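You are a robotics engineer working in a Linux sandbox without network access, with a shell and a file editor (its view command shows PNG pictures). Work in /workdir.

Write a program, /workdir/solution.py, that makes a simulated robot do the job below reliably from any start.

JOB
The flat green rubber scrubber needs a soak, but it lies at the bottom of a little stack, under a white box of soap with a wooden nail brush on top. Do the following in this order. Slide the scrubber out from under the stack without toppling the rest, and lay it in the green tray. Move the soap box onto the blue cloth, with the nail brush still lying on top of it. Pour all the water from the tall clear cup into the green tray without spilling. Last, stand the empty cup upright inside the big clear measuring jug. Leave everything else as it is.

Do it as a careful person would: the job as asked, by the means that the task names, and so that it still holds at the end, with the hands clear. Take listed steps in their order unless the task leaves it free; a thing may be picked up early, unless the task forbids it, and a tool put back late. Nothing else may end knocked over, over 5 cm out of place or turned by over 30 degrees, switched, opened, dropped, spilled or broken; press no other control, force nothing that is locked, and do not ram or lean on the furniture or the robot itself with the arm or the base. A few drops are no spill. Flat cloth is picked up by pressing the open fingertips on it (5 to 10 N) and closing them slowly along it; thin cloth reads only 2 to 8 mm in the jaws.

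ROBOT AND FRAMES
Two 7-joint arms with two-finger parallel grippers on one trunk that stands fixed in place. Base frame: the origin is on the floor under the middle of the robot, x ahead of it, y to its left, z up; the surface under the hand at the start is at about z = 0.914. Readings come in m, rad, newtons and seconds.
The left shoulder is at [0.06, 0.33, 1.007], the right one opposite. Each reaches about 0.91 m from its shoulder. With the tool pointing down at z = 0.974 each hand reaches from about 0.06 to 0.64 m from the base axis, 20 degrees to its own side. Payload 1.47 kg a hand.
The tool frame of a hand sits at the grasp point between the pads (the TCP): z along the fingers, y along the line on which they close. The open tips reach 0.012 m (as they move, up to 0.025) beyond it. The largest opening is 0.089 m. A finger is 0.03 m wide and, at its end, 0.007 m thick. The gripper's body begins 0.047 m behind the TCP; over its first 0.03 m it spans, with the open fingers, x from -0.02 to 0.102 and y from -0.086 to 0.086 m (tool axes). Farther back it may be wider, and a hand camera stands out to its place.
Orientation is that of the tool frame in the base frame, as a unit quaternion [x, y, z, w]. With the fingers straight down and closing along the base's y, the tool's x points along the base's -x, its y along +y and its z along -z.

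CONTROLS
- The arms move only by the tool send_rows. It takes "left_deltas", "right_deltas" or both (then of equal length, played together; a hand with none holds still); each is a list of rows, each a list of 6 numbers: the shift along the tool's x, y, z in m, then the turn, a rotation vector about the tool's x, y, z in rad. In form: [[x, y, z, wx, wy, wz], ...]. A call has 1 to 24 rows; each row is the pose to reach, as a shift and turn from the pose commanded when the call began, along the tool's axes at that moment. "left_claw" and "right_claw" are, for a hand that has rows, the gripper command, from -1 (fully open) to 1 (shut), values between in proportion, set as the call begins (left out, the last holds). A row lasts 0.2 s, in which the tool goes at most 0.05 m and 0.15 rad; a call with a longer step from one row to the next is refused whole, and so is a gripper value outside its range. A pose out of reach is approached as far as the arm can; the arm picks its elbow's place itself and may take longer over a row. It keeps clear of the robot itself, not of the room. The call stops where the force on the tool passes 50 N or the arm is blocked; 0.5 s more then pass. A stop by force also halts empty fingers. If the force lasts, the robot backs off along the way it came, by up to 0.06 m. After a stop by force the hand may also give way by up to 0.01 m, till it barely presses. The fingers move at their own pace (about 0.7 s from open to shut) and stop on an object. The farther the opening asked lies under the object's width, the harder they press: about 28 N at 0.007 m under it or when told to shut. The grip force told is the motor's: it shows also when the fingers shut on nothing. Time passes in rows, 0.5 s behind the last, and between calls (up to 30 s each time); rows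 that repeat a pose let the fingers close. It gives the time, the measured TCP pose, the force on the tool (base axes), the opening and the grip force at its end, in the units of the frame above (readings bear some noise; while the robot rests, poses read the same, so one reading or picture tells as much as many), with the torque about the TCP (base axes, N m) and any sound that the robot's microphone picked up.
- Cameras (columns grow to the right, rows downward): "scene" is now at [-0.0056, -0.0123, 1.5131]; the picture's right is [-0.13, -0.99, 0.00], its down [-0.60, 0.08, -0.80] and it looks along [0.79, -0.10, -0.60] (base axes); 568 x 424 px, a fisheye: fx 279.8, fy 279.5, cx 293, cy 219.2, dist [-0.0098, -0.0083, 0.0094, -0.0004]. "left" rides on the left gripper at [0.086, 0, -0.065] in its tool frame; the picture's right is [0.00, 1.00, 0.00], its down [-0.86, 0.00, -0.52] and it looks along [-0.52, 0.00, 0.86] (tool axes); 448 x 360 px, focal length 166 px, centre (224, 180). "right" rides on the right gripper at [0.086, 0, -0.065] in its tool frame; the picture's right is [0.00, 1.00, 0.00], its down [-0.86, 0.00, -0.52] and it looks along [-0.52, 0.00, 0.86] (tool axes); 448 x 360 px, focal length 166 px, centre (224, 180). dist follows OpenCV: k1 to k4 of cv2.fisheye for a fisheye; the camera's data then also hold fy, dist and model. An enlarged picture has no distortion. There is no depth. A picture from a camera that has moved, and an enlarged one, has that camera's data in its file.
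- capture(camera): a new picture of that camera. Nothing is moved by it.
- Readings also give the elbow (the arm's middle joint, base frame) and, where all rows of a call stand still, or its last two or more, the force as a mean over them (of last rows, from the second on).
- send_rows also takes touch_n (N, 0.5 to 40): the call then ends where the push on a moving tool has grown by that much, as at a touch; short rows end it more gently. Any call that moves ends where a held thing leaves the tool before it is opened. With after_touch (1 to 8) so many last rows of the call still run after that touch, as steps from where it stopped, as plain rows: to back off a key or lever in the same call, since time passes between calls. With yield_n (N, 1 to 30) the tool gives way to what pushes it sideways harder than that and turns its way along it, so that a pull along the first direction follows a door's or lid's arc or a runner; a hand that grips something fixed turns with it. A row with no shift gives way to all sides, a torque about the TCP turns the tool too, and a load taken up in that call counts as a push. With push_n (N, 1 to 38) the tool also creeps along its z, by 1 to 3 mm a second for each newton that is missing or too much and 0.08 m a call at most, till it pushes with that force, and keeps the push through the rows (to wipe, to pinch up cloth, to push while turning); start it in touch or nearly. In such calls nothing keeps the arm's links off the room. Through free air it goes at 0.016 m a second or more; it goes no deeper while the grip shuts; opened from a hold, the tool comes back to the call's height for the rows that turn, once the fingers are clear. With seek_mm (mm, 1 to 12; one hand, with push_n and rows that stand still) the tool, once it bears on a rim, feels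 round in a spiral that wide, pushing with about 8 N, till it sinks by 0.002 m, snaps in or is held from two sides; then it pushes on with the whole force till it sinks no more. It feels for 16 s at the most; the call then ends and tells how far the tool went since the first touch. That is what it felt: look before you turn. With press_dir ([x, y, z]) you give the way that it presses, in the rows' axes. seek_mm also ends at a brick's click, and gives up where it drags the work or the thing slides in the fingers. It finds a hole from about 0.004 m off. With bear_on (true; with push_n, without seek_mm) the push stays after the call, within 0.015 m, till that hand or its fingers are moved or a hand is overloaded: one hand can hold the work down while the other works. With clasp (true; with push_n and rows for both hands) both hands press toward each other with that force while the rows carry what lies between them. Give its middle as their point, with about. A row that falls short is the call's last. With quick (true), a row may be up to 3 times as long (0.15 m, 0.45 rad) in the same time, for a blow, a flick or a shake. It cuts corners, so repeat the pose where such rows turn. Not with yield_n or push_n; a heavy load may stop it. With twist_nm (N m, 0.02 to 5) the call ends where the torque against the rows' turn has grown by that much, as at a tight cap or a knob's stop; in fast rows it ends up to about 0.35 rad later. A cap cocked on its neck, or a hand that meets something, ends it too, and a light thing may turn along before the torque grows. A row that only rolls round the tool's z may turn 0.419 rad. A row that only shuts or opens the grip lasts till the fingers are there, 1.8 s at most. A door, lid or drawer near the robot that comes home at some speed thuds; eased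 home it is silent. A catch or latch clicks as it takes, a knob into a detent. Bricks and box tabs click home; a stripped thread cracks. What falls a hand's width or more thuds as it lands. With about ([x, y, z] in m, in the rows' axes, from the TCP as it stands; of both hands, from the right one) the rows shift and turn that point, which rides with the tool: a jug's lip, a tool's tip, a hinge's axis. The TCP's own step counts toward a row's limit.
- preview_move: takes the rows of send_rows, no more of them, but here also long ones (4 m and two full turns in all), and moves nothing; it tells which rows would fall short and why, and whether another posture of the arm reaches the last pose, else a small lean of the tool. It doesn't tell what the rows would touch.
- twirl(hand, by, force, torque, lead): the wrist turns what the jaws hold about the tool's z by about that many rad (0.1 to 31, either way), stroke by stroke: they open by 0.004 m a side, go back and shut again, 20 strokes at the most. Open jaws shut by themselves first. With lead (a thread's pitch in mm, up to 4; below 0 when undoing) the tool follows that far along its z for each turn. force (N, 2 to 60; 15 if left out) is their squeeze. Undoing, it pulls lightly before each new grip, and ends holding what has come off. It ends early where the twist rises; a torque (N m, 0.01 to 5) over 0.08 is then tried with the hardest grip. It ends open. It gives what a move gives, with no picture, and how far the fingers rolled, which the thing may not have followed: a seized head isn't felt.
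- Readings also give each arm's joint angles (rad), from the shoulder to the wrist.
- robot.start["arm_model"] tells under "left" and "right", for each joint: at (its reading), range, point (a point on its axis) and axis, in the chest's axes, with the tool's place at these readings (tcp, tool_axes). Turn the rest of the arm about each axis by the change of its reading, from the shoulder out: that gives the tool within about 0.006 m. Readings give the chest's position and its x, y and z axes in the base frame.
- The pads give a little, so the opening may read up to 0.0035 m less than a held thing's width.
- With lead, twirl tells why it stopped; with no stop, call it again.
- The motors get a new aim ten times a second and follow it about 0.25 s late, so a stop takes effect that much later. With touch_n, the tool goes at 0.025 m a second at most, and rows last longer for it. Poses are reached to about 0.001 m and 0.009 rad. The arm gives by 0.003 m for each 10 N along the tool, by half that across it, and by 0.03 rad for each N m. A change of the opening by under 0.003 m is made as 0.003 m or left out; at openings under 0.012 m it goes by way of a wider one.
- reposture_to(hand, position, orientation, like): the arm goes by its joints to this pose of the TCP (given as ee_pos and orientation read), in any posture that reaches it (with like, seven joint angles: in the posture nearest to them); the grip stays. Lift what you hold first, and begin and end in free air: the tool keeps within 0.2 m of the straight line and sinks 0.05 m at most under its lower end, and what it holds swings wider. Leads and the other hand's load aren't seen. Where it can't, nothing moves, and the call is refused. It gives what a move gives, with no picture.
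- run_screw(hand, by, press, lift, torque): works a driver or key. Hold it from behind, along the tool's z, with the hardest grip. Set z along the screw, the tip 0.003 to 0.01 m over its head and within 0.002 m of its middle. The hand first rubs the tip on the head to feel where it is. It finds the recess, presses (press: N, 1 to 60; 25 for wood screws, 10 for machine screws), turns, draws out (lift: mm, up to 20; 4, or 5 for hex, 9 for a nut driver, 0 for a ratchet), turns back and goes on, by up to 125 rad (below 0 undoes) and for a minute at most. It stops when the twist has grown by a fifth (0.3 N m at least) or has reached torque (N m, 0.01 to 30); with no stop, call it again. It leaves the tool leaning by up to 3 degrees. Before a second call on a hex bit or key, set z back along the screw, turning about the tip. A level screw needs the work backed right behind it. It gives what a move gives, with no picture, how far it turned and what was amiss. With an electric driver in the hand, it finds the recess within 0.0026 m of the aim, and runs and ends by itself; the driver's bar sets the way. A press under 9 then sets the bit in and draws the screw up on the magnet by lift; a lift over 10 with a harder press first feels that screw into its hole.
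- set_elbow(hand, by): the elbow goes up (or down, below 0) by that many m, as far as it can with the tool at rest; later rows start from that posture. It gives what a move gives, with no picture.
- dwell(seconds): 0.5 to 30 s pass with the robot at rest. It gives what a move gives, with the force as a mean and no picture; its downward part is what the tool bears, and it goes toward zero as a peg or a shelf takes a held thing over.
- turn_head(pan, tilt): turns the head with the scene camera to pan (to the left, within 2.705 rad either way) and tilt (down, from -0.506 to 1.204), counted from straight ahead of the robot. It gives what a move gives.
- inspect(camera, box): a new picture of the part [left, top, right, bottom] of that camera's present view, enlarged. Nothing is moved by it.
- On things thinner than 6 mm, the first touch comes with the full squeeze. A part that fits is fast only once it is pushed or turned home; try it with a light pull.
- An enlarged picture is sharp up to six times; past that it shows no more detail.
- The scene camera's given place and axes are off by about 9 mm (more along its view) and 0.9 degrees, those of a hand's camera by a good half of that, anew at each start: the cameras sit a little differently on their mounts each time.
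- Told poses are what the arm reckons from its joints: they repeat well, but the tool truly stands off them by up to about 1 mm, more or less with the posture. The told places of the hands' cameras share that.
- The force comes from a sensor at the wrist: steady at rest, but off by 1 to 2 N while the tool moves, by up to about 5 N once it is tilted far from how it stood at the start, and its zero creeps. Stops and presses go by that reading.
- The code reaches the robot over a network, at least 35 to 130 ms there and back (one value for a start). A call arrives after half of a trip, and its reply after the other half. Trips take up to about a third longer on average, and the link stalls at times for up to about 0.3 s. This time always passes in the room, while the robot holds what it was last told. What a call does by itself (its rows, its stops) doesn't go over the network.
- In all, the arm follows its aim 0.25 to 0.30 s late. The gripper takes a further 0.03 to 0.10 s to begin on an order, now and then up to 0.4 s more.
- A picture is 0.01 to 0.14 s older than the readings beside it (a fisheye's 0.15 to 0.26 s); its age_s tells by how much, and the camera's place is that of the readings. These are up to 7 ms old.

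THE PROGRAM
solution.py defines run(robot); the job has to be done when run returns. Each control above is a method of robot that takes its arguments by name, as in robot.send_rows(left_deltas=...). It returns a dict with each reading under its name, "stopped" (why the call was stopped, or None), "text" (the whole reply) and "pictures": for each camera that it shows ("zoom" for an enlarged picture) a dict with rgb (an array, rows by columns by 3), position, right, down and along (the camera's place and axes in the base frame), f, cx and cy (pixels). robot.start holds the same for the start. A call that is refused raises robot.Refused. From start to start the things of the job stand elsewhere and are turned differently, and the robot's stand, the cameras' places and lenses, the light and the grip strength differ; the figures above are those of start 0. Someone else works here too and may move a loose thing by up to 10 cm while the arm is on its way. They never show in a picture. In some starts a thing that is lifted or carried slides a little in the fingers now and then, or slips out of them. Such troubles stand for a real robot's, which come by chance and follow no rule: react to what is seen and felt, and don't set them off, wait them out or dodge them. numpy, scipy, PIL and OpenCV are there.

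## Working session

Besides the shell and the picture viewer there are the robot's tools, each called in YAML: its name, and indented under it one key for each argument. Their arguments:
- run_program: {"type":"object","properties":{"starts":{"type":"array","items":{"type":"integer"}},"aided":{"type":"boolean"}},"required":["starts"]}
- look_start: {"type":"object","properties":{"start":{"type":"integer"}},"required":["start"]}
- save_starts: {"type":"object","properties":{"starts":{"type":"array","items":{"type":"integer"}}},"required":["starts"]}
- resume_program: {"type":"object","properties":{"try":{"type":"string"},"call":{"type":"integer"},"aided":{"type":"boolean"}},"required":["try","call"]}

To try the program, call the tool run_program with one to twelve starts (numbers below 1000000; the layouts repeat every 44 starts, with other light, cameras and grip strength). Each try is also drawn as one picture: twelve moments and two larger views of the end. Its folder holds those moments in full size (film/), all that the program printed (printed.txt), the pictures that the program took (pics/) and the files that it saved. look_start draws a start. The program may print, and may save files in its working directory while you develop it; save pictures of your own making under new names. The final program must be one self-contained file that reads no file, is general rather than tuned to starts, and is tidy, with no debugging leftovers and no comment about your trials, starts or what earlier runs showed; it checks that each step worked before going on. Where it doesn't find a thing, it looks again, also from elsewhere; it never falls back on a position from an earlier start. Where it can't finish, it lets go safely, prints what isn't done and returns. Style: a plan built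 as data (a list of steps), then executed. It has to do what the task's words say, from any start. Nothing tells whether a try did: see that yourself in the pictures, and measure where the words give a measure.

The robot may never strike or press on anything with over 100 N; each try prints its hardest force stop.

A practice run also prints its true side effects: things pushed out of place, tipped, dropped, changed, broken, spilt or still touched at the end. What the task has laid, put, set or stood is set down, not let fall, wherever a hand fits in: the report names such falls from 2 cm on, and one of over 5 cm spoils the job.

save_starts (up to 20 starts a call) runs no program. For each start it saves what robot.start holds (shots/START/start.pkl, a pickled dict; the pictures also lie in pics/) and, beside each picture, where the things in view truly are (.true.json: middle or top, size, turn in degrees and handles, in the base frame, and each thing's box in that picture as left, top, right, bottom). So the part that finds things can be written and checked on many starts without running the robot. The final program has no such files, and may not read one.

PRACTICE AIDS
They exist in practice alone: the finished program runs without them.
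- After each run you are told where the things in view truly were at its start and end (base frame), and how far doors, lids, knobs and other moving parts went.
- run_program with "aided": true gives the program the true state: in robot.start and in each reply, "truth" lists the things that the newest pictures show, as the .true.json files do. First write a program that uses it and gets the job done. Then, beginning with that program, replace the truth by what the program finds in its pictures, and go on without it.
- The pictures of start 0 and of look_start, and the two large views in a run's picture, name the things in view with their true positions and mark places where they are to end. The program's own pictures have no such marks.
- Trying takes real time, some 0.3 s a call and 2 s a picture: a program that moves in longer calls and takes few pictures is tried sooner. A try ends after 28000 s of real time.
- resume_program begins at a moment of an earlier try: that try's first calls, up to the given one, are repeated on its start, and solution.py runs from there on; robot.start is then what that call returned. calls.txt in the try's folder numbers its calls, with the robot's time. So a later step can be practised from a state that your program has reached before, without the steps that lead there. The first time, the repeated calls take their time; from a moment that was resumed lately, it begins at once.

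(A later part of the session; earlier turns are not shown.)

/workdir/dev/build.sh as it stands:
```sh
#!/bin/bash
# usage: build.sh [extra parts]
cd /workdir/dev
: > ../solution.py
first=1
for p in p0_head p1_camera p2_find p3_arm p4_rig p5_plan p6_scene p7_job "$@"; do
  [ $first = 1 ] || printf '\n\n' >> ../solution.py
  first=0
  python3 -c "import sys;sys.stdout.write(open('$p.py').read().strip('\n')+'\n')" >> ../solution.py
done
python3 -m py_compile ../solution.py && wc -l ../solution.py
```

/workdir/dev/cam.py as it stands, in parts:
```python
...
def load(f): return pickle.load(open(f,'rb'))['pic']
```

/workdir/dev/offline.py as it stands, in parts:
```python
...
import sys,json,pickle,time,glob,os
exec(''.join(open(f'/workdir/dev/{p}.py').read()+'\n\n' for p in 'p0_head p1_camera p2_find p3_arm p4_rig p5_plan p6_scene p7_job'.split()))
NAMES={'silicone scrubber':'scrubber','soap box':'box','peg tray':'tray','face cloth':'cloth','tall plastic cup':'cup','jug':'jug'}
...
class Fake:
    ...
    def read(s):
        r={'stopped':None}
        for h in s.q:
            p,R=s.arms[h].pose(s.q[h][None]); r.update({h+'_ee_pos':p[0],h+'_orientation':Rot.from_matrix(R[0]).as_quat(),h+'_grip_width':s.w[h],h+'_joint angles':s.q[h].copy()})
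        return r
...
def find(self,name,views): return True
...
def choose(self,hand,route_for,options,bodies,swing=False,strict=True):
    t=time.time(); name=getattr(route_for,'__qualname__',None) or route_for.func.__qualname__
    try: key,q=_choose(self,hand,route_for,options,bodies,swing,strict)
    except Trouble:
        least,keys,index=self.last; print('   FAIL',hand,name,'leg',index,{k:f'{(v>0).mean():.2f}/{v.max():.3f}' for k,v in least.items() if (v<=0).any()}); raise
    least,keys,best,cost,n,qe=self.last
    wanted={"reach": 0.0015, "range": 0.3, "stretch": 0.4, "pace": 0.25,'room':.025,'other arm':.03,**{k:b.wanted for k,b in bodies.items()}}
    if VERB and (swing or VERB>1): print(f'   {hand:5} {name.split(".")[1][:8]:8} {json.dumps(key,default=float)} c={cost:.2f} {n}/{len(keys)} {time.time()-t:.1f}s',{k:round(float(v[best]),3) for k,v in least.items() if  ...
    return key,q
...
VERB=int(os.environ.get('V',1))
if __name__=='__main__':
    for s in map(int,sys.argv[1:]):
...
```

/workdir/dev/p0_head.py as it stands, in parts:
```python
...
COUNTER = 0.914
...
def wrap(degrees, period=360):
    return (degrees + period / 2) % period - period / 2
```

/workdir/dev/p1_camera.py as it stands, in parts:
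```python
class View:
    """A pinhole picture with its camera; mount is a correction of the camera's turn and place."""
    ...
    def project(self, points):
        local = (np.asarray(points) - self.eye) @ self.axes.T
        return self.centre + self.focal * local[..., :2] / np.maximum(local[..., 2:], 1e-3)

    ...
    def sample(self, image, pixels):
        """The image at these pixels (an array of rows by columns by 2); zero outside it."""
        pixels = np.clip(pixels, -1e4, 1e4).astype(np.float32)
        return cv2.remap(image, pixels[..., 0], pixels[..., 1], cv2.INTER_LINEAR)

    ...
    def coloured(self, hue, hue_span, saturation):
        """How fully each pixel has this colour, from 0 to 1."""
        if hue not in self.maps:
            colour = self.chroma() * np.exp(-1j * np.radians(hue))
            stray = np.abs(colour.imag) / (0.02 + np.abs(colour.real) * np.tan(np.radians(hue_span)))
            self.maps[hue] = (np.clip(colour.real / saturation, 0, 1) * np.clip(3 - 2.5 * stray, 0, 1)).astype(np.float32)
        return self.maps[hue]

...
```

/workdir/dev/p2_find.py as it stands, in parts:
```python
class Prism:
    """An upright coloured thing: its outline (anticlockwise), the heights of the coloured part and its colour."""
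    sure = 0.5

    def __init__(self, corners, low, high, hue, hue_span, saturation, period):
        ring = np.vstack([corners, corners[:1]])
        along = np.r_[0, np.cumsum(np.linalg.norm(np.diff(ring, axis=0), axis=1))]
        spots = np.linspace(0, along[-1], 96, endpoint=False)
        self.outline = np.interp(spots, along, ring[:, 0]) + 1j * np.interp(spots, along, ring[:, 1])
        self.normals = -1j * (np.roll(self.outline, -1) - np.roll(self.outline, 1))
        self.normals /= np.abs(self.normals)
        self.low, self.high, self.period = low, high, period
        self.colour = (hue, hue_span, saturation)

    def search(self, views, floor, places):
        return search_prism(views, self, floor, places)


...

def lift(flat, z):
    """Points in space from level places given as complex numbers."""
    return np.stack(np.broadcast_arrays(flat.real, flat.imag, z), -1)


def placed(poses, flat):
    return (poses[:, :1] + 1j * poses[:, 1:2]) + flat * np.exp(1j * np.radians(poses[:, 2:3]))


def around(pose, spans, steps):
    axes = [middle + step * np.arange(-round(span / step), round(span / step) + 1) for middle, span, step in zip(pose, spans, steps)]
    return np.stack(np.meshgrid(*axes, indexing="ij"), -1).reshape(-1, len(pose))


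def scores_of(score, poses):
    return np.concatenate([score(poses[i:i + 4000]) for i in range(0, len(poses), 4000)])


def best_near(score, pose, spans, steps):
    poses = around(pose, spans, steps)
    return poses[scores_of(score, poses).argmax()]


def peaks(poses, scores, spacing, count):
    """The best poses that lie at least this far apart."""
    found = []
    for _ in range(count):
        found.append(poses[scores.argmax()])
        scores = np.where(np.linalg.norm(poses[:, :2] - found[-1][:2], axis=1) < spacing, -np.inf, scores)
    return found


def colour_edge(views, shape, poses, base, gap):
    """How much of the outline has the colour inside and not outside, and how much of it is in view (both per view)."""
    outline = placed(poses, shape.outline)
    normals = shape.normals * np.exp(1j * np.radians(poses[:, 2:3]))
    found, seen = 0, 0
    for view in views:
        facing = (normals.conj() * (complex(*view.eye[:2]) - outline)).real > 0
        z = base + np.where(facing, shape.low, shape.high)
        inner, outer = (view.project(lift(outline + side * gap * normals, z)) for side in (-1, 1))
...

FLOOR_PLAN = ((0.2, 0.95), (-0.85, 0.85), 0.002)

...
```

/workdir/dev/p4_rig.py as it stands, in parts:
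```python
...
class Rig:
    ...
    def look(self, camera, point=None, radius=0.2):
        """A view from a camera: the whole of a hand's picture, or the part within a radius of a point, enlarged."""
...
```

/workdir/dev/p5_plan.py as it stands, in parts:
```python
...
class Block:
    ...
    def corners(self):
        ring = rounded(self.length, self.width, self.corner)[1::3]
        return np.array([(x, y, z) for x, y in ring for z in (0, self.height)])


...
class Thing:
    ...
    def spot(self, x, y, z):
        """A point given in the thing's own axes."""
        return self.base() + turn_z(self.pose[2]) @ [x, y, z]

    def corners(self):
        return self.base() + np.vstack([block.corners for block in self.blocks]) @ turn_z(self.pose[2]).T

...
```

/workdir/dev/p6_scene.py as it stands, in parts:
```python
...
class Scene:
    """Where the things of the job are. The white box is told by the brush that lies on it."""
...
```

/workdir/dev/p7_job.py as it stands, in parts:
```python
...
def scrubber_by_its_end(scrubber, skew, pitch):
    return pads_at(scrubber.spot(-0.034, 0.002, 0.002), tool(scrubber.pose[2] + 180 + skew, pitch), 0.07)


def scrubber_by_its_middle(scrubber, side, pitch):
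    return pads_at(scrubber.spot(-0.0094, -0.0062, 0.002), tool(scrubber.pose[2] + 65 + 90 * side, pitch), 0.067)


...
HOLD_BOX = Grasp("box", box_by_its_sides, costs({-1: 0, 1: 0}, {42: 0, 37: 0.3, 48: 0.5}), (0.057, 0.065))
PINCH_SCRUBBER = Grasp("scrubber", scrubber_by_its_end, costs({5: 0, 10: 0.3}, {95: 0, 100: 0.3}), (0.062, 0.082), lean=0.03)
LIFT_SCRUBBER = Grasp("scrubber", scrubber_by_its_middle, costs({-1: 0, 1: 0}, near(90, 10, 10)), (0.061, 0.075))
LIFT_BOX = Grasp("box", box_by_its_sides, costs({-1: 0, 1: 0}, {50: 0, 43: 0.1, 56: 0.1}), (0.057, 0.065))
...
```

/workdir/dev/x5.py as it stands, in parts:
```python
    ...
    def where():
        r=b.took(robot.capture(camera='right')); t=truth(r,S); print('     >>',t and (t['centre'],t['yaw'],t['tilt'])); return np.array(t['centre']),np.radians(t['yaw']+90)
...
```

View /workdir/runs/010_start0/film.png

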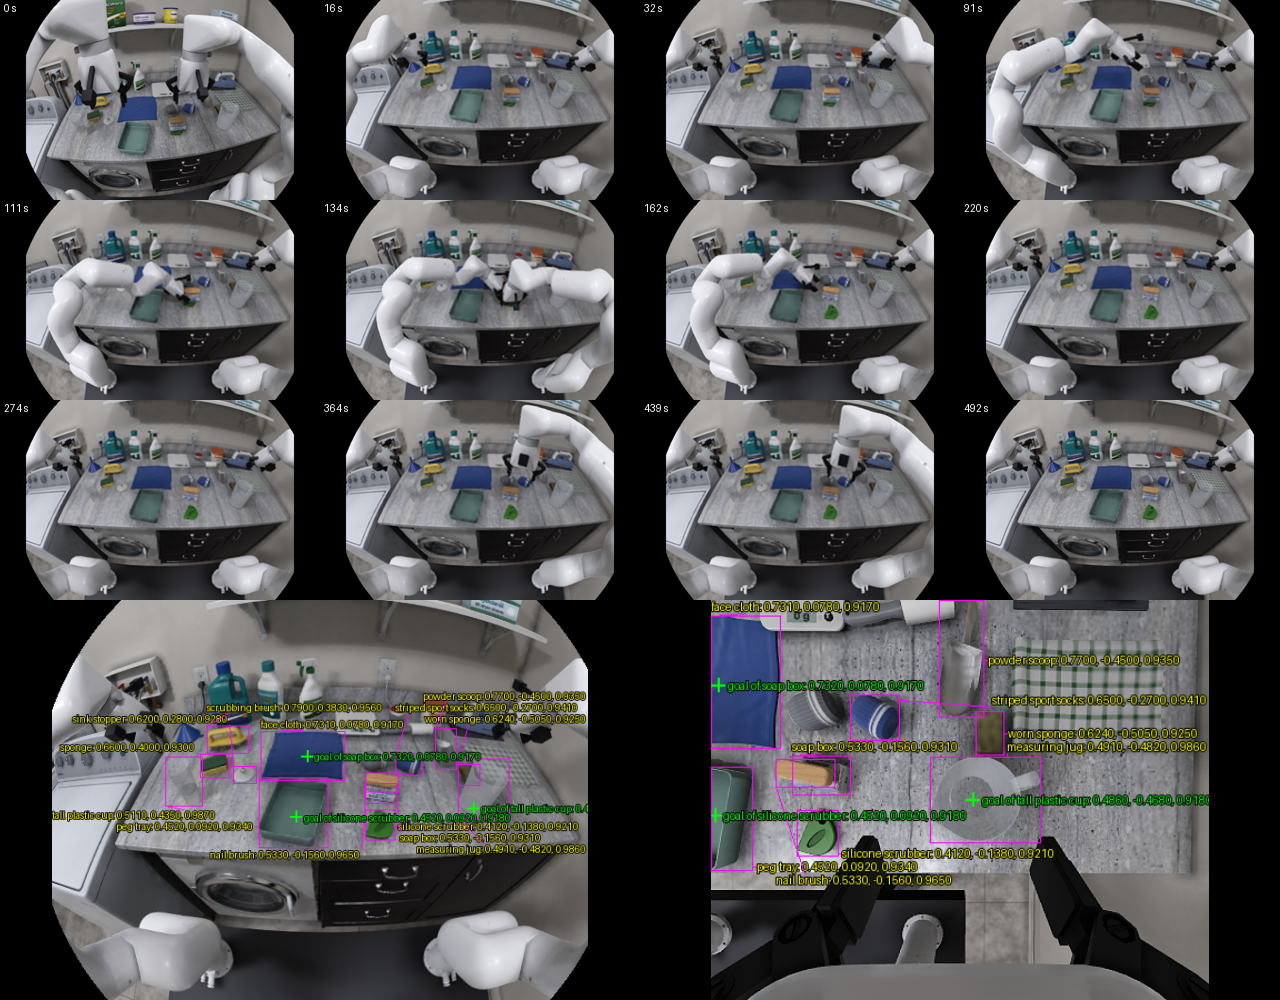

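```bash
cd /workdir; python3 - <<'E'
p=open('dev/p2_find.py').read()
i=p.index('class Prism'); 
new='''def lift(flat, z):
    """Points in space from level places given as complex numbers."""
    return np.stack(np.broadcast_arrays(flat.real, flat.imag, z), -1)


def placed(poses, flat):
    return (poses[:, :1] + 1j * poses[:, 1:2]) + flat * np.exp(1j * np.radians(poses[:, 2:3]))


def around(pose, spans, steps):
    axes = [middle + step * np.arange(-round(span / step), round(span / step) + 1) for middle, span, step in zip(pose, spans, steps)]
    return np.stack(np.meshgrid(*axes, indexing="ij"), -1).reshape(-1, len(pose))


def scores_of(score, poses):
    return np.concatenate([score(poses[i:i + 2000]) for i in range(0, len(poses), 2000)])


def best_near(score, pose, spans, steps):
    poses = around(pose, spans, steps)
    return poses[scores_of(score, poses).argmax()]


def peaks(poses, scores, spacing, count):
    """The best poses that lie at least this far apart or are turned clearly differently."""
    found = []
    for _ in range(count):
        found.append(poses[scores.argmax()])
        alike = (np.linalg.norm(poses[:, :2] - found[-1][:2], axis=1) < spacing) & (np.abs(wrap(poses[:, 2] - found[-1][2])) < 20)
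        scores = np.where(alike, -np.inf, scores)
    return found


def showing(views, poses, z):
    """The views that show at least some of these places."""
    points = lift(placed(poses, np.zeros(1)), z)[::1 + len(poses) // 2000]
    return [view for view in views if view.sample(view.free, view.project(points)).any()]


def rounded(length, width, radius):
    """A rectangle with round corners whose length lies along y."""
    angles = np.radians(np.arange(0, 360, 15) + 7.5)
    way = np.column_stack([np.cos(angles), np.sin(angles)])
    return np.sign(way) * [width / 2 - radius, length / 2 - radius] + radius * way


class Prism:
    """An upright coloured shape: its outline (anticlockwise), the heights of the coloured part and its colour."""
    sure = 0.5

    def __init__(self, corners, low, high, hue, hue_span, saturation, period):
        ring = np.vstack([corners, corners[:1]])
        along = np.r_[0, np.cumsum(np.linalg.norm(np.diff(ring, axis=0), axis=1))]
        spots = np.linspace(0, along[-1], 96, endpoint=False)
        self.outline = np.interp(spots, along, ring[:, 0]) + 1j * np.interp(spots, along, ring[:, 1])
        self.normals = -1j * (np.roll(self.outline, -1) - np.roll(self.outline, 1))
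        self.normals /= np.abs(self.normals)
        self.size = np.abs(self.outline).max()
        self.low, self.high, self.period = low, high, period
        self.colour = (hue, hue_span, saturation)

    def filled(self, views, floor, poses):
        """How much of the colour there is about these places."""
        rings = np.abs(self.outline).min() * np.outer((0.45, 0.9), np.exp(2j * np.pi * np.arange(8) / 8)).ravel()
        points, found, seen = lift(placed(poses, rings), floor + self.high), 0, 0.2
        for view in views:
            free = view.sample(view.free, view.project(points))
            found, seen = found + (free * view.sample(view.coloured(*self.colour), view.project(points))).mean(1), seen + free.mean(1)
        return found / seen

    def edge(self, views, floor, gap, poses):
        """How much of the outline has the colour inside and not outside, and how much of it is in view."""
        every = 3 if gap > 0.004 else 1
        outline = placed(poses, self.outline[::every])
        normals = self.normals[::every] * np.exp(1j * np.radians(poses[:, 2:3]))
        found, seen = 0, 0
        for view in views:
            facing = (normals.conj() * (complex(*view.eye[:2]) - outline)).real > 0
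            z = floor + np.where(facing, self.low, self.high)
            inner, outer = (view.project(lift(outline + side * gap * normals, z)) for side in (-1, 1))
            free, colour = view.sample(view.free, inner) * view.sample(view.free, outer), view.coloured(*self.colour)
            found = found + (free * (view.sample(colour, inner) - view.sample(colour, outer))).mean(1)
            seen = seen + free.mean(1)
        return found, seen

    def search(self, views, floor, places):
        """The pose (x, y, degrees) about these places that suits the pictures best, and how well (0 to 1)."""
        def score(step):
            return lambda poses: self.edge(views, floor, max(step, 0.0012), poses)[0]

        def steps(step):
            return np.array([step, step, np.degrees(step / self.size)])

        guesses = peaks(places, scores_of(partial(self.filled, views, floor), places), 1.5 * self.size, 3)
        poses = np.vstack([around(guess, (0.6 * self.size, 0.6 * self.size, self.period / 2), steps(self.size / 10)) for guess in guesses])
        views = showing(views, poses, floor) or views
        fits = peaks(poses, scores_of(score(self.size / 10), poses), self.size / 2, 5)
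        for step in np.geomspace(self.size / 20, 0.0004, 5):
            fits = [best_near(score(step), pose, 3 * steps(step), steps(step)) for pose in fits]
        found, seen = self.edge(views, floor, max(0.003, self.size / 20), np.array(fits))
        best = found.argmax()
        return fits[best], found[best] / max(seen[best], 0.3)


def edge_strength(view, points):
    """The strength of a steady edge along short curves; points are poses by curves by samples by 3."""
    pixels = view.project(points)
    along = np.gradient(pixels, axis=2)
    across = np.stack([-along[..., 1], along[..., 0]], -1) / (np.linalg.norm(along, axis=-1, keepdims=True) + 1e-6)
    slopes = view.sample(view.slopes(), pixels.reshape(len(pixels), -1, 2)).reshape(pixels.shape)
    return np.abs(np.sum(slopes * across, -1).mean(2))


@dataclass(frozen=True)
class Vessel:
    """A clear round shape that widens from its foot to its rim."""
    foot: float
    rim: float
    height: float
    sure, period = 0.5, 1e-6

    def radius(self, z):
        return self.foot + (self.rim - self.foot) * z / self.height

    def facing(self, view, middle):
        """The level direction to the camera, and the angle from there to the vessel's outline."""
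        offset = complex(*view.eye[:2]) - middle
        return offset / np.abs(offset), np.arccos(np.clip(self.radius(view.eye[2] - COUNTER) / np.abs(offset), 0, 1))

    def veil(self, views, poses):
        """How much duller the counter's speckle is through both walls than beside them."""
        heights = np.linspace(0.08, 0.92, 8)[:, None] * self.height
        radii = self.radius(heights)
        middle = (poses[:, 0] + 1j * poses[:, 1])[:, None, None]
        sums = np.zeros((4, 2, len(poses)))
        for view in views:
            toward, edge = self.facing(view, middle)
            slant = np.clip(np.abs(complex(*view.eye[:2]) - middle[:, 0, 0]) / (view.eye[2] - COUNTER) / 0.2 - 1.5, 0, 1)
            parts = [(radii * np.exp(1j * edge * np.linspace(-0.72, 0.72, 7)), heights),
                     ((radii + [0.005, 0.012]) * np.exp(1j * edge), heights), ((radii + [0.005, 0.012]) * np.exp(-1j * edge), heights),
                     ((self.foot + np.array([[0.005], [0.012]])) * np.exp(1j * edge * np.linspace(-0.8, 0.8, 5)), 0.0)]
            for total, (flat, z) in zip(sums, parts):
                pixels = view.project(lift(middle + toward * flat, COUNTER + z)).reshape(len(poses), -1, 2)
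                total += slant * view.sample(view.veil(), pixels).mean(1).T
        body = sums[0, 0] / (sums[0, 1] + 0.1)
        beside = (sums[1:, 0] + 0.05 * body) / (sums[1:, 1] + 0.1)
        return body - 0.5 * (beside.mean(0) + beside.max(0))

    def edges(self, views, poses):
        """How clearly the pictures show the rim, the sides and the foot."""
        middle = (poses[:, 0] + 1j * poses[:, 1])[:, None, None]
        heights = np.linspace(0, self.height, 36).reshape(3, 12)
        strengths = []
        for view in views:
            toward, edge = self.facing(view, middle)
            curves = [(self.rim * np.exp(2j * np.pi * np.arange(120).reshape(10, 12) / 120) + 0 * middle, self.height),
                      (self.foot * toward * np.exp(1j * np.linspace(-1.4, 1.4, 36).reshape(3, 12)), 0.003)]
            curves += [(self.radius(heights) * toward * np.exp(1j * side * edge), heights) for side in (-1, 1)]
            points = np.concatenate([lift(middle + flat, COUNTER + z) for flat, z in curves], 1)
            strengths.append(edge_strength(view, points).mean(1))
        return np.mean(strengths, 0)

    def fit(self, views, guess):
        axis = lift(np.full((1, 5), complex(*guess[:2])), COUNTER + np.linspace(0, self.height, 5))
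        views = [view for view in views if view.sample(view.free, view.project(axis)).mean() > 0.5]
        if not views:
            return guess, 0.0
        for span, step in ((0.018, 0.0012), (0.0012, 0.0004)):
            guess = best_near(lambda poses: self.edges(views, poses) + 0.3 * self.veil(views, poses), guess, (span, span, 0), (step, step, 1))
        return guess, (self.edges(views, guess[None])[0] + self.veil(views, guess[None])[0]) / 2

    def search(self, views, floor, places):
        """The place that suits the pictures best, and how well, tried where the speckle is dullest."""
        guesses = peaks(places, scores_of(partial(self.veil, views), places), 0.04, 4)
        return max((self.fit(views, guess) for guess in guesses), key=lambda fit: fit[1])


'''
a=p.index('SCRUBBER = '); b=p.index('def lift(')
c=p.index('FLOOR_PLAN =')
open('dev/p2_find.py','w').write(new+p[a:b].rstrip()+'\n'+p[c:])
p=open('dev/p7_job.py').read()
p=p.replace("(0.061, 0.075))","(0.056, 0.068))").replace("pitch), 0.067)","pitch), 0.06)").replace("pitch), 0.07)","pitch), 0.072)")
p=p.replace("scrubber.spot(-0.034, 0.002, 0.002)","scrubber.spot(-0.034, 0.002, 0.003)").replace("scrubber.spot(-0.0094, -0.0062, 0.002)","scrubber.spot(-0.0094, -0.0062, 0.0025)")
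open('dev/p7_job.py','w').write(p)
E
cat > dev/replay.py <<'E'
"""re-runs the saved finds of runs: replay.py [names=cup,jug] runs..."""
import sys,pickle,time,os
exec(''.join(open(f'/workdir/dev/{p}.py').read()+'\n\n' for p in 'p0_head p1_camera p2_find p3_arm p4_rig p5_plan p6_scene p7_job'.split()))
def loadview(run,n):
    d=pickle.load(open(f'/workdir/runs/{run}/v{n:03}.pkl','rb'))
    v=View(d['camera'],{**d['pic'],'rgb':cv2.imdecode(d['pic']['rgb'],1)[...,::-1]},d['mount']); v.free=cv2.imdecode(d['free'],0).astype(np.float32)/255; v.number=n; return v
def finds(run):
    with open(f'/workdir/runs/{run}/finds.pkl','rb') as f:
        while True:
            try: yield pickle.load(f)
            except EOFError: return
def scene_of(d):
    s=Scene(None)
    for n,(p,fl) in d['before'].items():
        if n in s.things: s.things[n].pose=None if p is None else p.copy(); s.things[n].floor=fl
    s.holds={i:type('H',(),{'name':n}) for i,n in enumerate(d['held'])}
    s.known=lambda:{n:t for n,t in s.things.items() if t.pose is not None}
    return s
Q=[]
for c in (Prism,Vessel):
    def w(f):
        def g(self,*a):
            r=f(self,*a); Q.append(r); return r
        return g
    c.search=w(c.search)
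if __name__=='__main__':
    names=os.environ.get('N','box,scrubber,tray,cloth,cup,jug').split(',')
    for run in sys.argv[1:]:
        for d in list(finds(run))[:int(os.environ.get('M',999))]:
            if d['name'] not in names: continue
            s=scene_of(d); Q.clear(); V=[loadview(run,n) for n in d['views']]; t=time.time(); ok=s.find(d['name'],V); T=d['truth'].get(d['name'])
            print(run,d['name'],d['views'],ok,[round(float(q[1]),2) for q in Q],None if T is None else (np.round((Q[-1][0][:2]-T[:2])*1000,1).tolist(),round(float(wrap(Q[-1][0][2]-T[3],s.things[d['name']].look.period)),1)),f'{time.time()-t:.1f}s')
E
M=36 python3 dev/replay.py 010_start0; dev/build.sh log
```

```text
010_start0 box [7, 8, 9, 10] True [0.64] ([12.0, -2.7], 5.3) 2.3s
010_start0 scrubber [7, 8, 9, 10] True [0.97] ([14.1, -1.4], 1.4) 2.7s
010_start0 tray [7, 8, 9, 10] True [0.95] ([14.4, 1.8], 0.3) 1.5s
010_start0 cloth [7, 8, 9, 10] True [0.88] ([18.6, 5.3], -1.5) 2.0s
010_start0 jug [7, 8, 9, 10] True [0.78] ([13.6, -6.4], -0.0) 3.3s
010_start0 cup [7, 8, 9, 10] True [0.72] ([11.8, 9.8], -0.0) 1.7s
010_start0 box [11, 12, 13, 14] True [0.76] ([-0.6, 0.8], 3.8) 0.6s
010_start0 scrubber [11, 12, 13, 14] True [0.98] ([3.0, 0.9], 0.3) 1.4s
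010_start0 tray [11, 12, 13, 14] True [0.96] ([0.3, 0.9], -0.1) 1.1s
010_start0 cloth [11, 12, 13, 14] True [0.96] ([3.1, -0.2], -2.1) 0.9s
010_start0 jug [11, 12, 13, 14] True [0.87] ([-0.4, 1.2], -0.0) 0.8s
010_start0 cup [11, 12, 13, 14] True [0.66] ([0.6, 0.6], -0.0) 0.8s
010_start0 box [15, 16] True [0.84] ([0.5, 0.8], 1.6) 1.1s
010_start0 box [17, 18] True [0.88] ([0.3, 0.7], -0.3) 1.0s
010_start0 scrubber [19, 20] True [0.9] ([1.1, 0.7], -0.0) 1.6s
010_start0 scrubber [21, 22] True [0.98] ([2.4, 0.4], 0.3) 1.3s
010_start0 scrubber [23, 24] True [0.97] ([2.4, 0.1], -0.3) 1.4s
010_start0 box [25, 26, 27, 28] True [0.69] ([0.4, 0.8], 2.5) 0.6s
010_start0 scrubber [25, 26, 27, 28] True [0.99] ([2.2, 0.5], 0.3) 1.3s
010_start0 tray [25, 26, 27, 28] True [0.96] ([0.5, 0.9], -0.1) 0.9s
010_start0 cloth [25, 26, 27, 28] True [0.96] ([2.7, -0.1], -2.0) 0.8s
010_start0 jug [25, 26, 27, 28] True [0.87] ([0.0, 0.8], -0.0) 1.2s
010_start0 cup [25, 26, 27, 28] True [0.67] ([0.6, 0.6], -0.0) 0.7s
010_start0 scrubber [29, 30] True [0.96] ([1.0, 0.8], 0.4) 1.2s
010_start0 scrubber [31, 32] True [0.97] ([1.0, 0.9], 0.5) 1.2s
010_start0 box [33, 34, 35, 36] True [0.7] ([0.1, 0.8], 2.5) 0.6s
010_start0 scrubber [33, 34, 35, 36] True [0.98] ([1.8, 0.6], 0.2) 1.2s
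010_start0 tray [33, 34, 35, 36] True [0.94] ([0.2, 0.9], -0.1) 0.9s
010_start0 cloth [33, 34, 35, 36] True [0.96] ([2.9, -0.6], -2.2) 0.7s
010_start0 jug [33, 34, 35, 36] True [0.87] ([-0.4, 1.2], -0.0) 0.7s
010_start0 cup [33, 34, 35, 36] True [0.66] ([0.6, 0.6], -0.0) 0.8s
010_start0 scrubber [37, 38] True [0.96] ([1.1, 0.9], 0.0) 1.4s
010_start0 scrubber [39, 40] True [0.97] ([1.1, 0.6], 0.5) 1.1s
010_start0 box [41, 42, 43, 44] True [0.69] ([0.3, 0.7], 2.5) 0.5s
010_start0 scrubber [41, 42, 43, 44] True [0.98] ([1.8, 1.0], 0.2) 1.2s
010_start0 tray [41, 42, 43, 44] True [0.95] ([0.5, 0.9], 0.1) 0.9s
1468 ../solution.py
```

run_program:
  starts: [0,3,14]
  aided: true

```text
start 0: the program ran to its end; ended at 663 s after 363 calls; force stops 0; side effects: rinse cup tipped; rinse cup was dropped, not set down; picture: runs/011_start0/film.png
truly, at the start (base frame, m): silicone scrubber middle [0.5, -0.149, 0.921], turned -90.0 degrees; peg tray top [0.452, 0.092, 0.918], turned 169.0 degrees; soap box middle [0.509, -0.155, 0.944], turned -90.0 degrees; face cloth middle [0.731, 0.078, 0.917], its own corners [[0.596, 0.216, 0.918], [0.593, -0.046, 0.917], [0.858, -0.054, 0.916], [0.862, 0.209, 0.919]], 100% lying open; tall plastic cup middle [0.511, 0.435, 0.987], turned 37.0 degrees; peg tray middle [0.452, 0.092, 0.934], turned 169.0 degrees; jug top [0.486, -0.468, 0.918], turned -70.0 degrees; nail brush middle [0.509, -0.155, 0.978], turned -90.0 degrees; striped sport socks middle [0.66, -0.15, 0.941]; striped sport socks middle [0.65, -0.27, 0.941]; measuring jug middle [0.491, -0.482, 0.986], turned -70.0 degrees
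truly, at the end (base frame, m): silicone scrubber middle [0.452, 0.103, 0.925], turned -87.0 degrees; peg tray top [0.453, 0.103, 0.918], turned 170.0 degrees; soap box middle [0.734, 0.076, 0.936], turned -86.0 degrees; face cloth middle [0.731, 0.078, 0.917], its own corners [[0.596, 0.216, 0.918], [0.593, -0.046, 0.917], [0.858, -0.054, 0.916], [0.862, 0.209, 0.919]], 100% lying open; tall plastic cup middle [0.491, 0.407, 0.946], turned 168.0 degrees; peg tray middle [0.453, 0.103, 0.934], turned 170.0 degrees; jug top [0.486, -0.468, 0.918], turned -70.0 degrees; measuring jug middle [0.491, -0.482, 0.986], turned -70.0 degrees; worn sponge middle [0.624, -0.505, 0.925]; sponge middle [0.66, 0.4, 0.93]; sink stopper middle [0.62, 0.28, 0.928], turned -90.0 degrees; striped sport socks middle [0.65, -0.27, 0.941]; powder scoop middle [0.77, -0.45, 0.935], turned -10.0 degrees; scrubbing brush middle [0.79, 0.383, 0.956], turned -82.0 degrees
truly, parts that move: tumble dryer program dial turns from 0 (shut) to 315 (open) degrees: 0 at the start, 0 to 0 on the way, 0 at the end; tumble dryer water tank slides from 0 (shut) to 200 (open) mm: 0 at the start, 0 to 0 on the way, 0 at the end; top drawer slides from 0 (shut) to 420 (open) mm: 0 at the start, 0 to 0 on the way, 0 at the end; kitchen scale tare button slides from 0 (shut) to 2 (open) mm: -0 at the start, -0 to -0 on the way, -0 at the end; tumble dryer start button slides from 0 (shut) to 2 (open) mm: -0 at the start, -0 to -0 on the way, -0 at the end; tumble dryer power button slides from 0 (shut) to 2 (open) mm: -0 at the start, -0 to -0 on the way, -0 at the end; spray bottle trigger turns from 0 (shut) to 20 (open) degrees: -0 at the start, -0 to -0 on the way, -0 at the end; washer start button slides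 from 0 (shut) to 3 (open) mm: -0 at the start, -0 to -0 on the way, -0 at the end
pour the water into the tray: there is nothing under the cup
pour the water into the tray: there is nothing under the cup
stand the cup in the jug: the cup is not to be seen
stand the cup in the jug: stopped in row 11 (left hand): the held thing left the tool; the commanded pose is now the measured one
stand the cup in the jug: the cup is not to be seen
stand the cup in the jug: the cup is not to be seen
stand the cup in the jug: the cup is not to be seen
stand the cup in the jug: the cup is not to be seen
stand the cup in the jug: the cup is not to be seen
Not done: stand the cup in the jug

start 3: the program ran to its end; ended at 414 s after 213 calls; force stops 0; side effects: none; picture: runs/011_start3/film.png
truly, at the start (base frame, m): silicone scrubber middle [0.5, -0.149, 0.921], turned -90.0 degrees; peg tray top [0.505, 0.084, 0.918], turned 87.0 degrees; soap box middle [0.509, -0.155, 0.944], turned -90.0 degrees; face cloth middle [0.731, 0.078, 0.917], its own corners [[0.596, 0.216, 0.918], [0.593, -0.047, 0.917], [0.858, -0.054, 0.916], [0.862, 0.208, 0.919]], 100% lying open; tall plastic cup middle [0.36, 0.154, 0.987], turned 13.0 degrees; peg tray middle [0.505, 0.084, 0.934], turned 87.0 degrees; jug top [0.508, -0.372, 0.918], turned 135.0 degrees; nail brush middle [0.509, -0.155, 0.978], turned -90.0 degrees; measuring jug middle [0.498, -0.362, 0.986], turned 135.0 degrees; sink stopper middle [0.62, 0.28, 0.928], turned -90.0 degrees; striped sport socks middle [0.66, -0.15, 0.941]; striped sport socks middle [0.65, -0.27, 0.941]
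truly, at the end (base frame, m): silicone scrubber middle [0.504, 0.083, 0.925], turned -89.0 degrees; peg tray top [0.505, 0.084, 0.918], turned 87.0 degrees; soap box middle [0.732, 0.075, 0.936], turned -86.0 degrees; face cloth middle [0.731, 0.078, 0.917], its own corners [[0.596, 0.216, 0.918], [0.593, -0.047, 0.917], [0.858, -0.054, 0.916], [0.862, 0.208, 0.919]], 100% lying open; tall plastic cup middle [0.507, -0.372, 0.991], turned -46.0 degrees; peg tray middle [0.505, 0.084, 0.934], turned 87.0 degrees; jug top [0.508, -0.372, 0.918], turned 135.0 degrees; measuring jug middle [0.498, -0.362, 0.986], turned 135.0 degrees; worn sponge middle [0.624, -0.505, 0.925]; sponge middle [0.66, 0.4, 0.93]; sink stopper middle [0.62, 0.28, 0.928], turned -90.0 degrees; striped sport socks middle [0.65, -0.27, 0.941]; powder scoop middle [0.77, -0.45, 0.935], turned -10.0 degrees; scrubbing brush middle [0.79, 0.383, 0.956], turned -82.0 degrees
truly, parts that move: tumble dryer program dial turns from 0 (shut) to 315 (open) degrees: 0 at the start, 0 to 0 on the way, 0 at the end; tumble dryer water tank slides from 0 (shut) to 200 (open) mm: 0 at the start, 0 to 0 on the way, 0 at the end; top drawer slides from 0 (shut) to 420 (open) mm: 0 at the start, 0 to 0 on the way, 0 at the end; kitchen scale tare button slides from 0 (shut) to 2 (open) mm: -0 at the start, -0 to -0 on the way, -0 at the end; tumble dryer start button slides from 0 (shut) to 2 (open) mm: -0 at the start, -0 to -0 on the way, -0 at the end; tumble dryer power button slides from 0 (shut) to 2 (open) mm: -0 at the start, -0 to -0 on the way, -0 at the end; spray bottle trigger turns from 0 (shut) to 20 (open) degrees: -0 at the start, -0 to -0 on the way, -0 at the end
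The job is done.

start 14: the program ran to its end; ended at 682 s after 411 calls; force stops 0; side effects: nail brush tipped; nail brush was pushed out of place; face cloth was pushed out of place; picture: runs/011_start14/film.png
truly, at the start (base frame, m): silicone scrubber middle [0.55, -0.099, 0.921], turned -90.0 degrees; peg tray top [0.523, 0.121, 0.918], turned -11.0 degrees; soap box middle [0.559, -0.105, 0.944], turned -90.0 degrees; face cloth middle [0.781, 0.128, 0.917], its own corners [[0.646, 0.266, 0.918], [0.643, 0.004, 0.917], [0.908, -0.004, 0.916], [0.912, 0.259, 0.919]], 100% lying open; tall plastic cup middle [0.58, 0.591, 0.987], turned 74.0 degrees; peg tray middle [0.523, 0.121, 0.934], turned -11.0 degrees; jug top [0.434, -0.497, 0.918], turned -106.0 degrees; nail brush middle [0.559, -0.105, 0.978], turned -90.0 degrees; striped sport socks middle [0.71, -0.1, 0.941]; striped sport socks middle [0.7, -0.22, 0.941]; measuring jug middle [0.43, -0.511, 0.986], turned -106.0 degrees
truly, at the end (base frame, m): silicone scrubber middle [0.523, 0.121, 0.925], turned -90.0 degrees; peg tray top [0.523, 0.121, 0.918], turned -11.0 degrees; soap box middle [0.47, 0.381, 0.931], turned 19.0 degrees; face cloth middle [0.806, 0.19, 0.922], its own corners [[0.662, 0.29, 0.918], [0.683, 0.173, 0.917], [0.898, 0.03, 0.917], [0.928, 0.289, 0.919]], 74% lying open; tall plastic cup middle [0.58, 0.591, 0.987], turned 74.0 degrees; peg tray middle [0.523, 0.121, 0.934], turned -11.0 degrees; jug top [0.434, -0.497, 0.918], turned -106.0 degrees; measuring jug middle [0.43, -0.511, 0.986], turned -106.0 degrees; worn sponge middle [0.674, -0.455, 0.925]; sink stopper middle [0.67, 0.33, 0.928], turned -90.0 degrees; sponge middle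 [0.71, 0.45, 0.93]; nail brush middle [0.49, -0.125, 0.932], turned -14.0 degrees; striped sport socks middle [0.7, -0.22, 0.941]; tumble dryer program dial middle [0.436, 0.407, 0.776], turned to 0.0 degrees (shut 0.0, open 315.0)
truly, parts that move: tumble dryer program dial turns from 0 (shut) to 315 (open) degrees: 0 at the start, 0 to 0 on the way, 0 at the end; tumble dryer water tank slides from 0 (shut) to 200 (open) mm: 0 at the start, 0 to 0 on the way, 0 at the end; top drawer slides from 0 (shut) to 420 (open) mm: 0 at the start, 0 to 0 on the way, 0 at the end; kitchen scale tare button slides from 0 (shut) to 2 (open) mm: -0 at the start, -0 to -0 on the way, -0 at the end; spray bottle trigger turns from 0 (shut) to 20 (open) degrees: -0 at the start, -0 to -0 on the way, -0 at the end; tumble dryer start button slides from 0 (shut) to 2 (open) mm: -0 at the start, -0 to -0 on the way, -0 at the end; tumble dryer power button slides from 0 (shut) to 2 (open) mm: -0 at the start, -0 to -0 on the way, -0 at the end
move the soap box with the brush onto the cloth: the cloth is no longer to be seen
move the soap box with the brush onto the cloth: the left hand met something
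move the soap box with the brush onto the cloth: stopped in row 18 (left hand): the held thing left the tool; the commanded pose is now the measured one
move the soap box with the brush onto the cloth: the box is not to be seen
move the soap box with the brush onto the cloth: the box is not to be seen
move the soap box with the brush onto the cloth: the box is not to be seen
move the soap box with the brush onto the cloth: the box is not to be seen
move the soap box with the brush onto the cloth: the box is not to be seen
move the soap box with the brush onto the cloth: the box is not to be seen
move the soap box with the brush onto the cloth: the box is not to be seen
move the soap box with the brush onto the cloth: the box is not to be seen
move the soap box with the brush onto the cloth: the box is not to be seen
move the soap box with the brush onto the cloth: the box is not to be seen
Not done: move the soap box with the brush onto the cloth; pour the water into the tray; stand the cup in the jug
```

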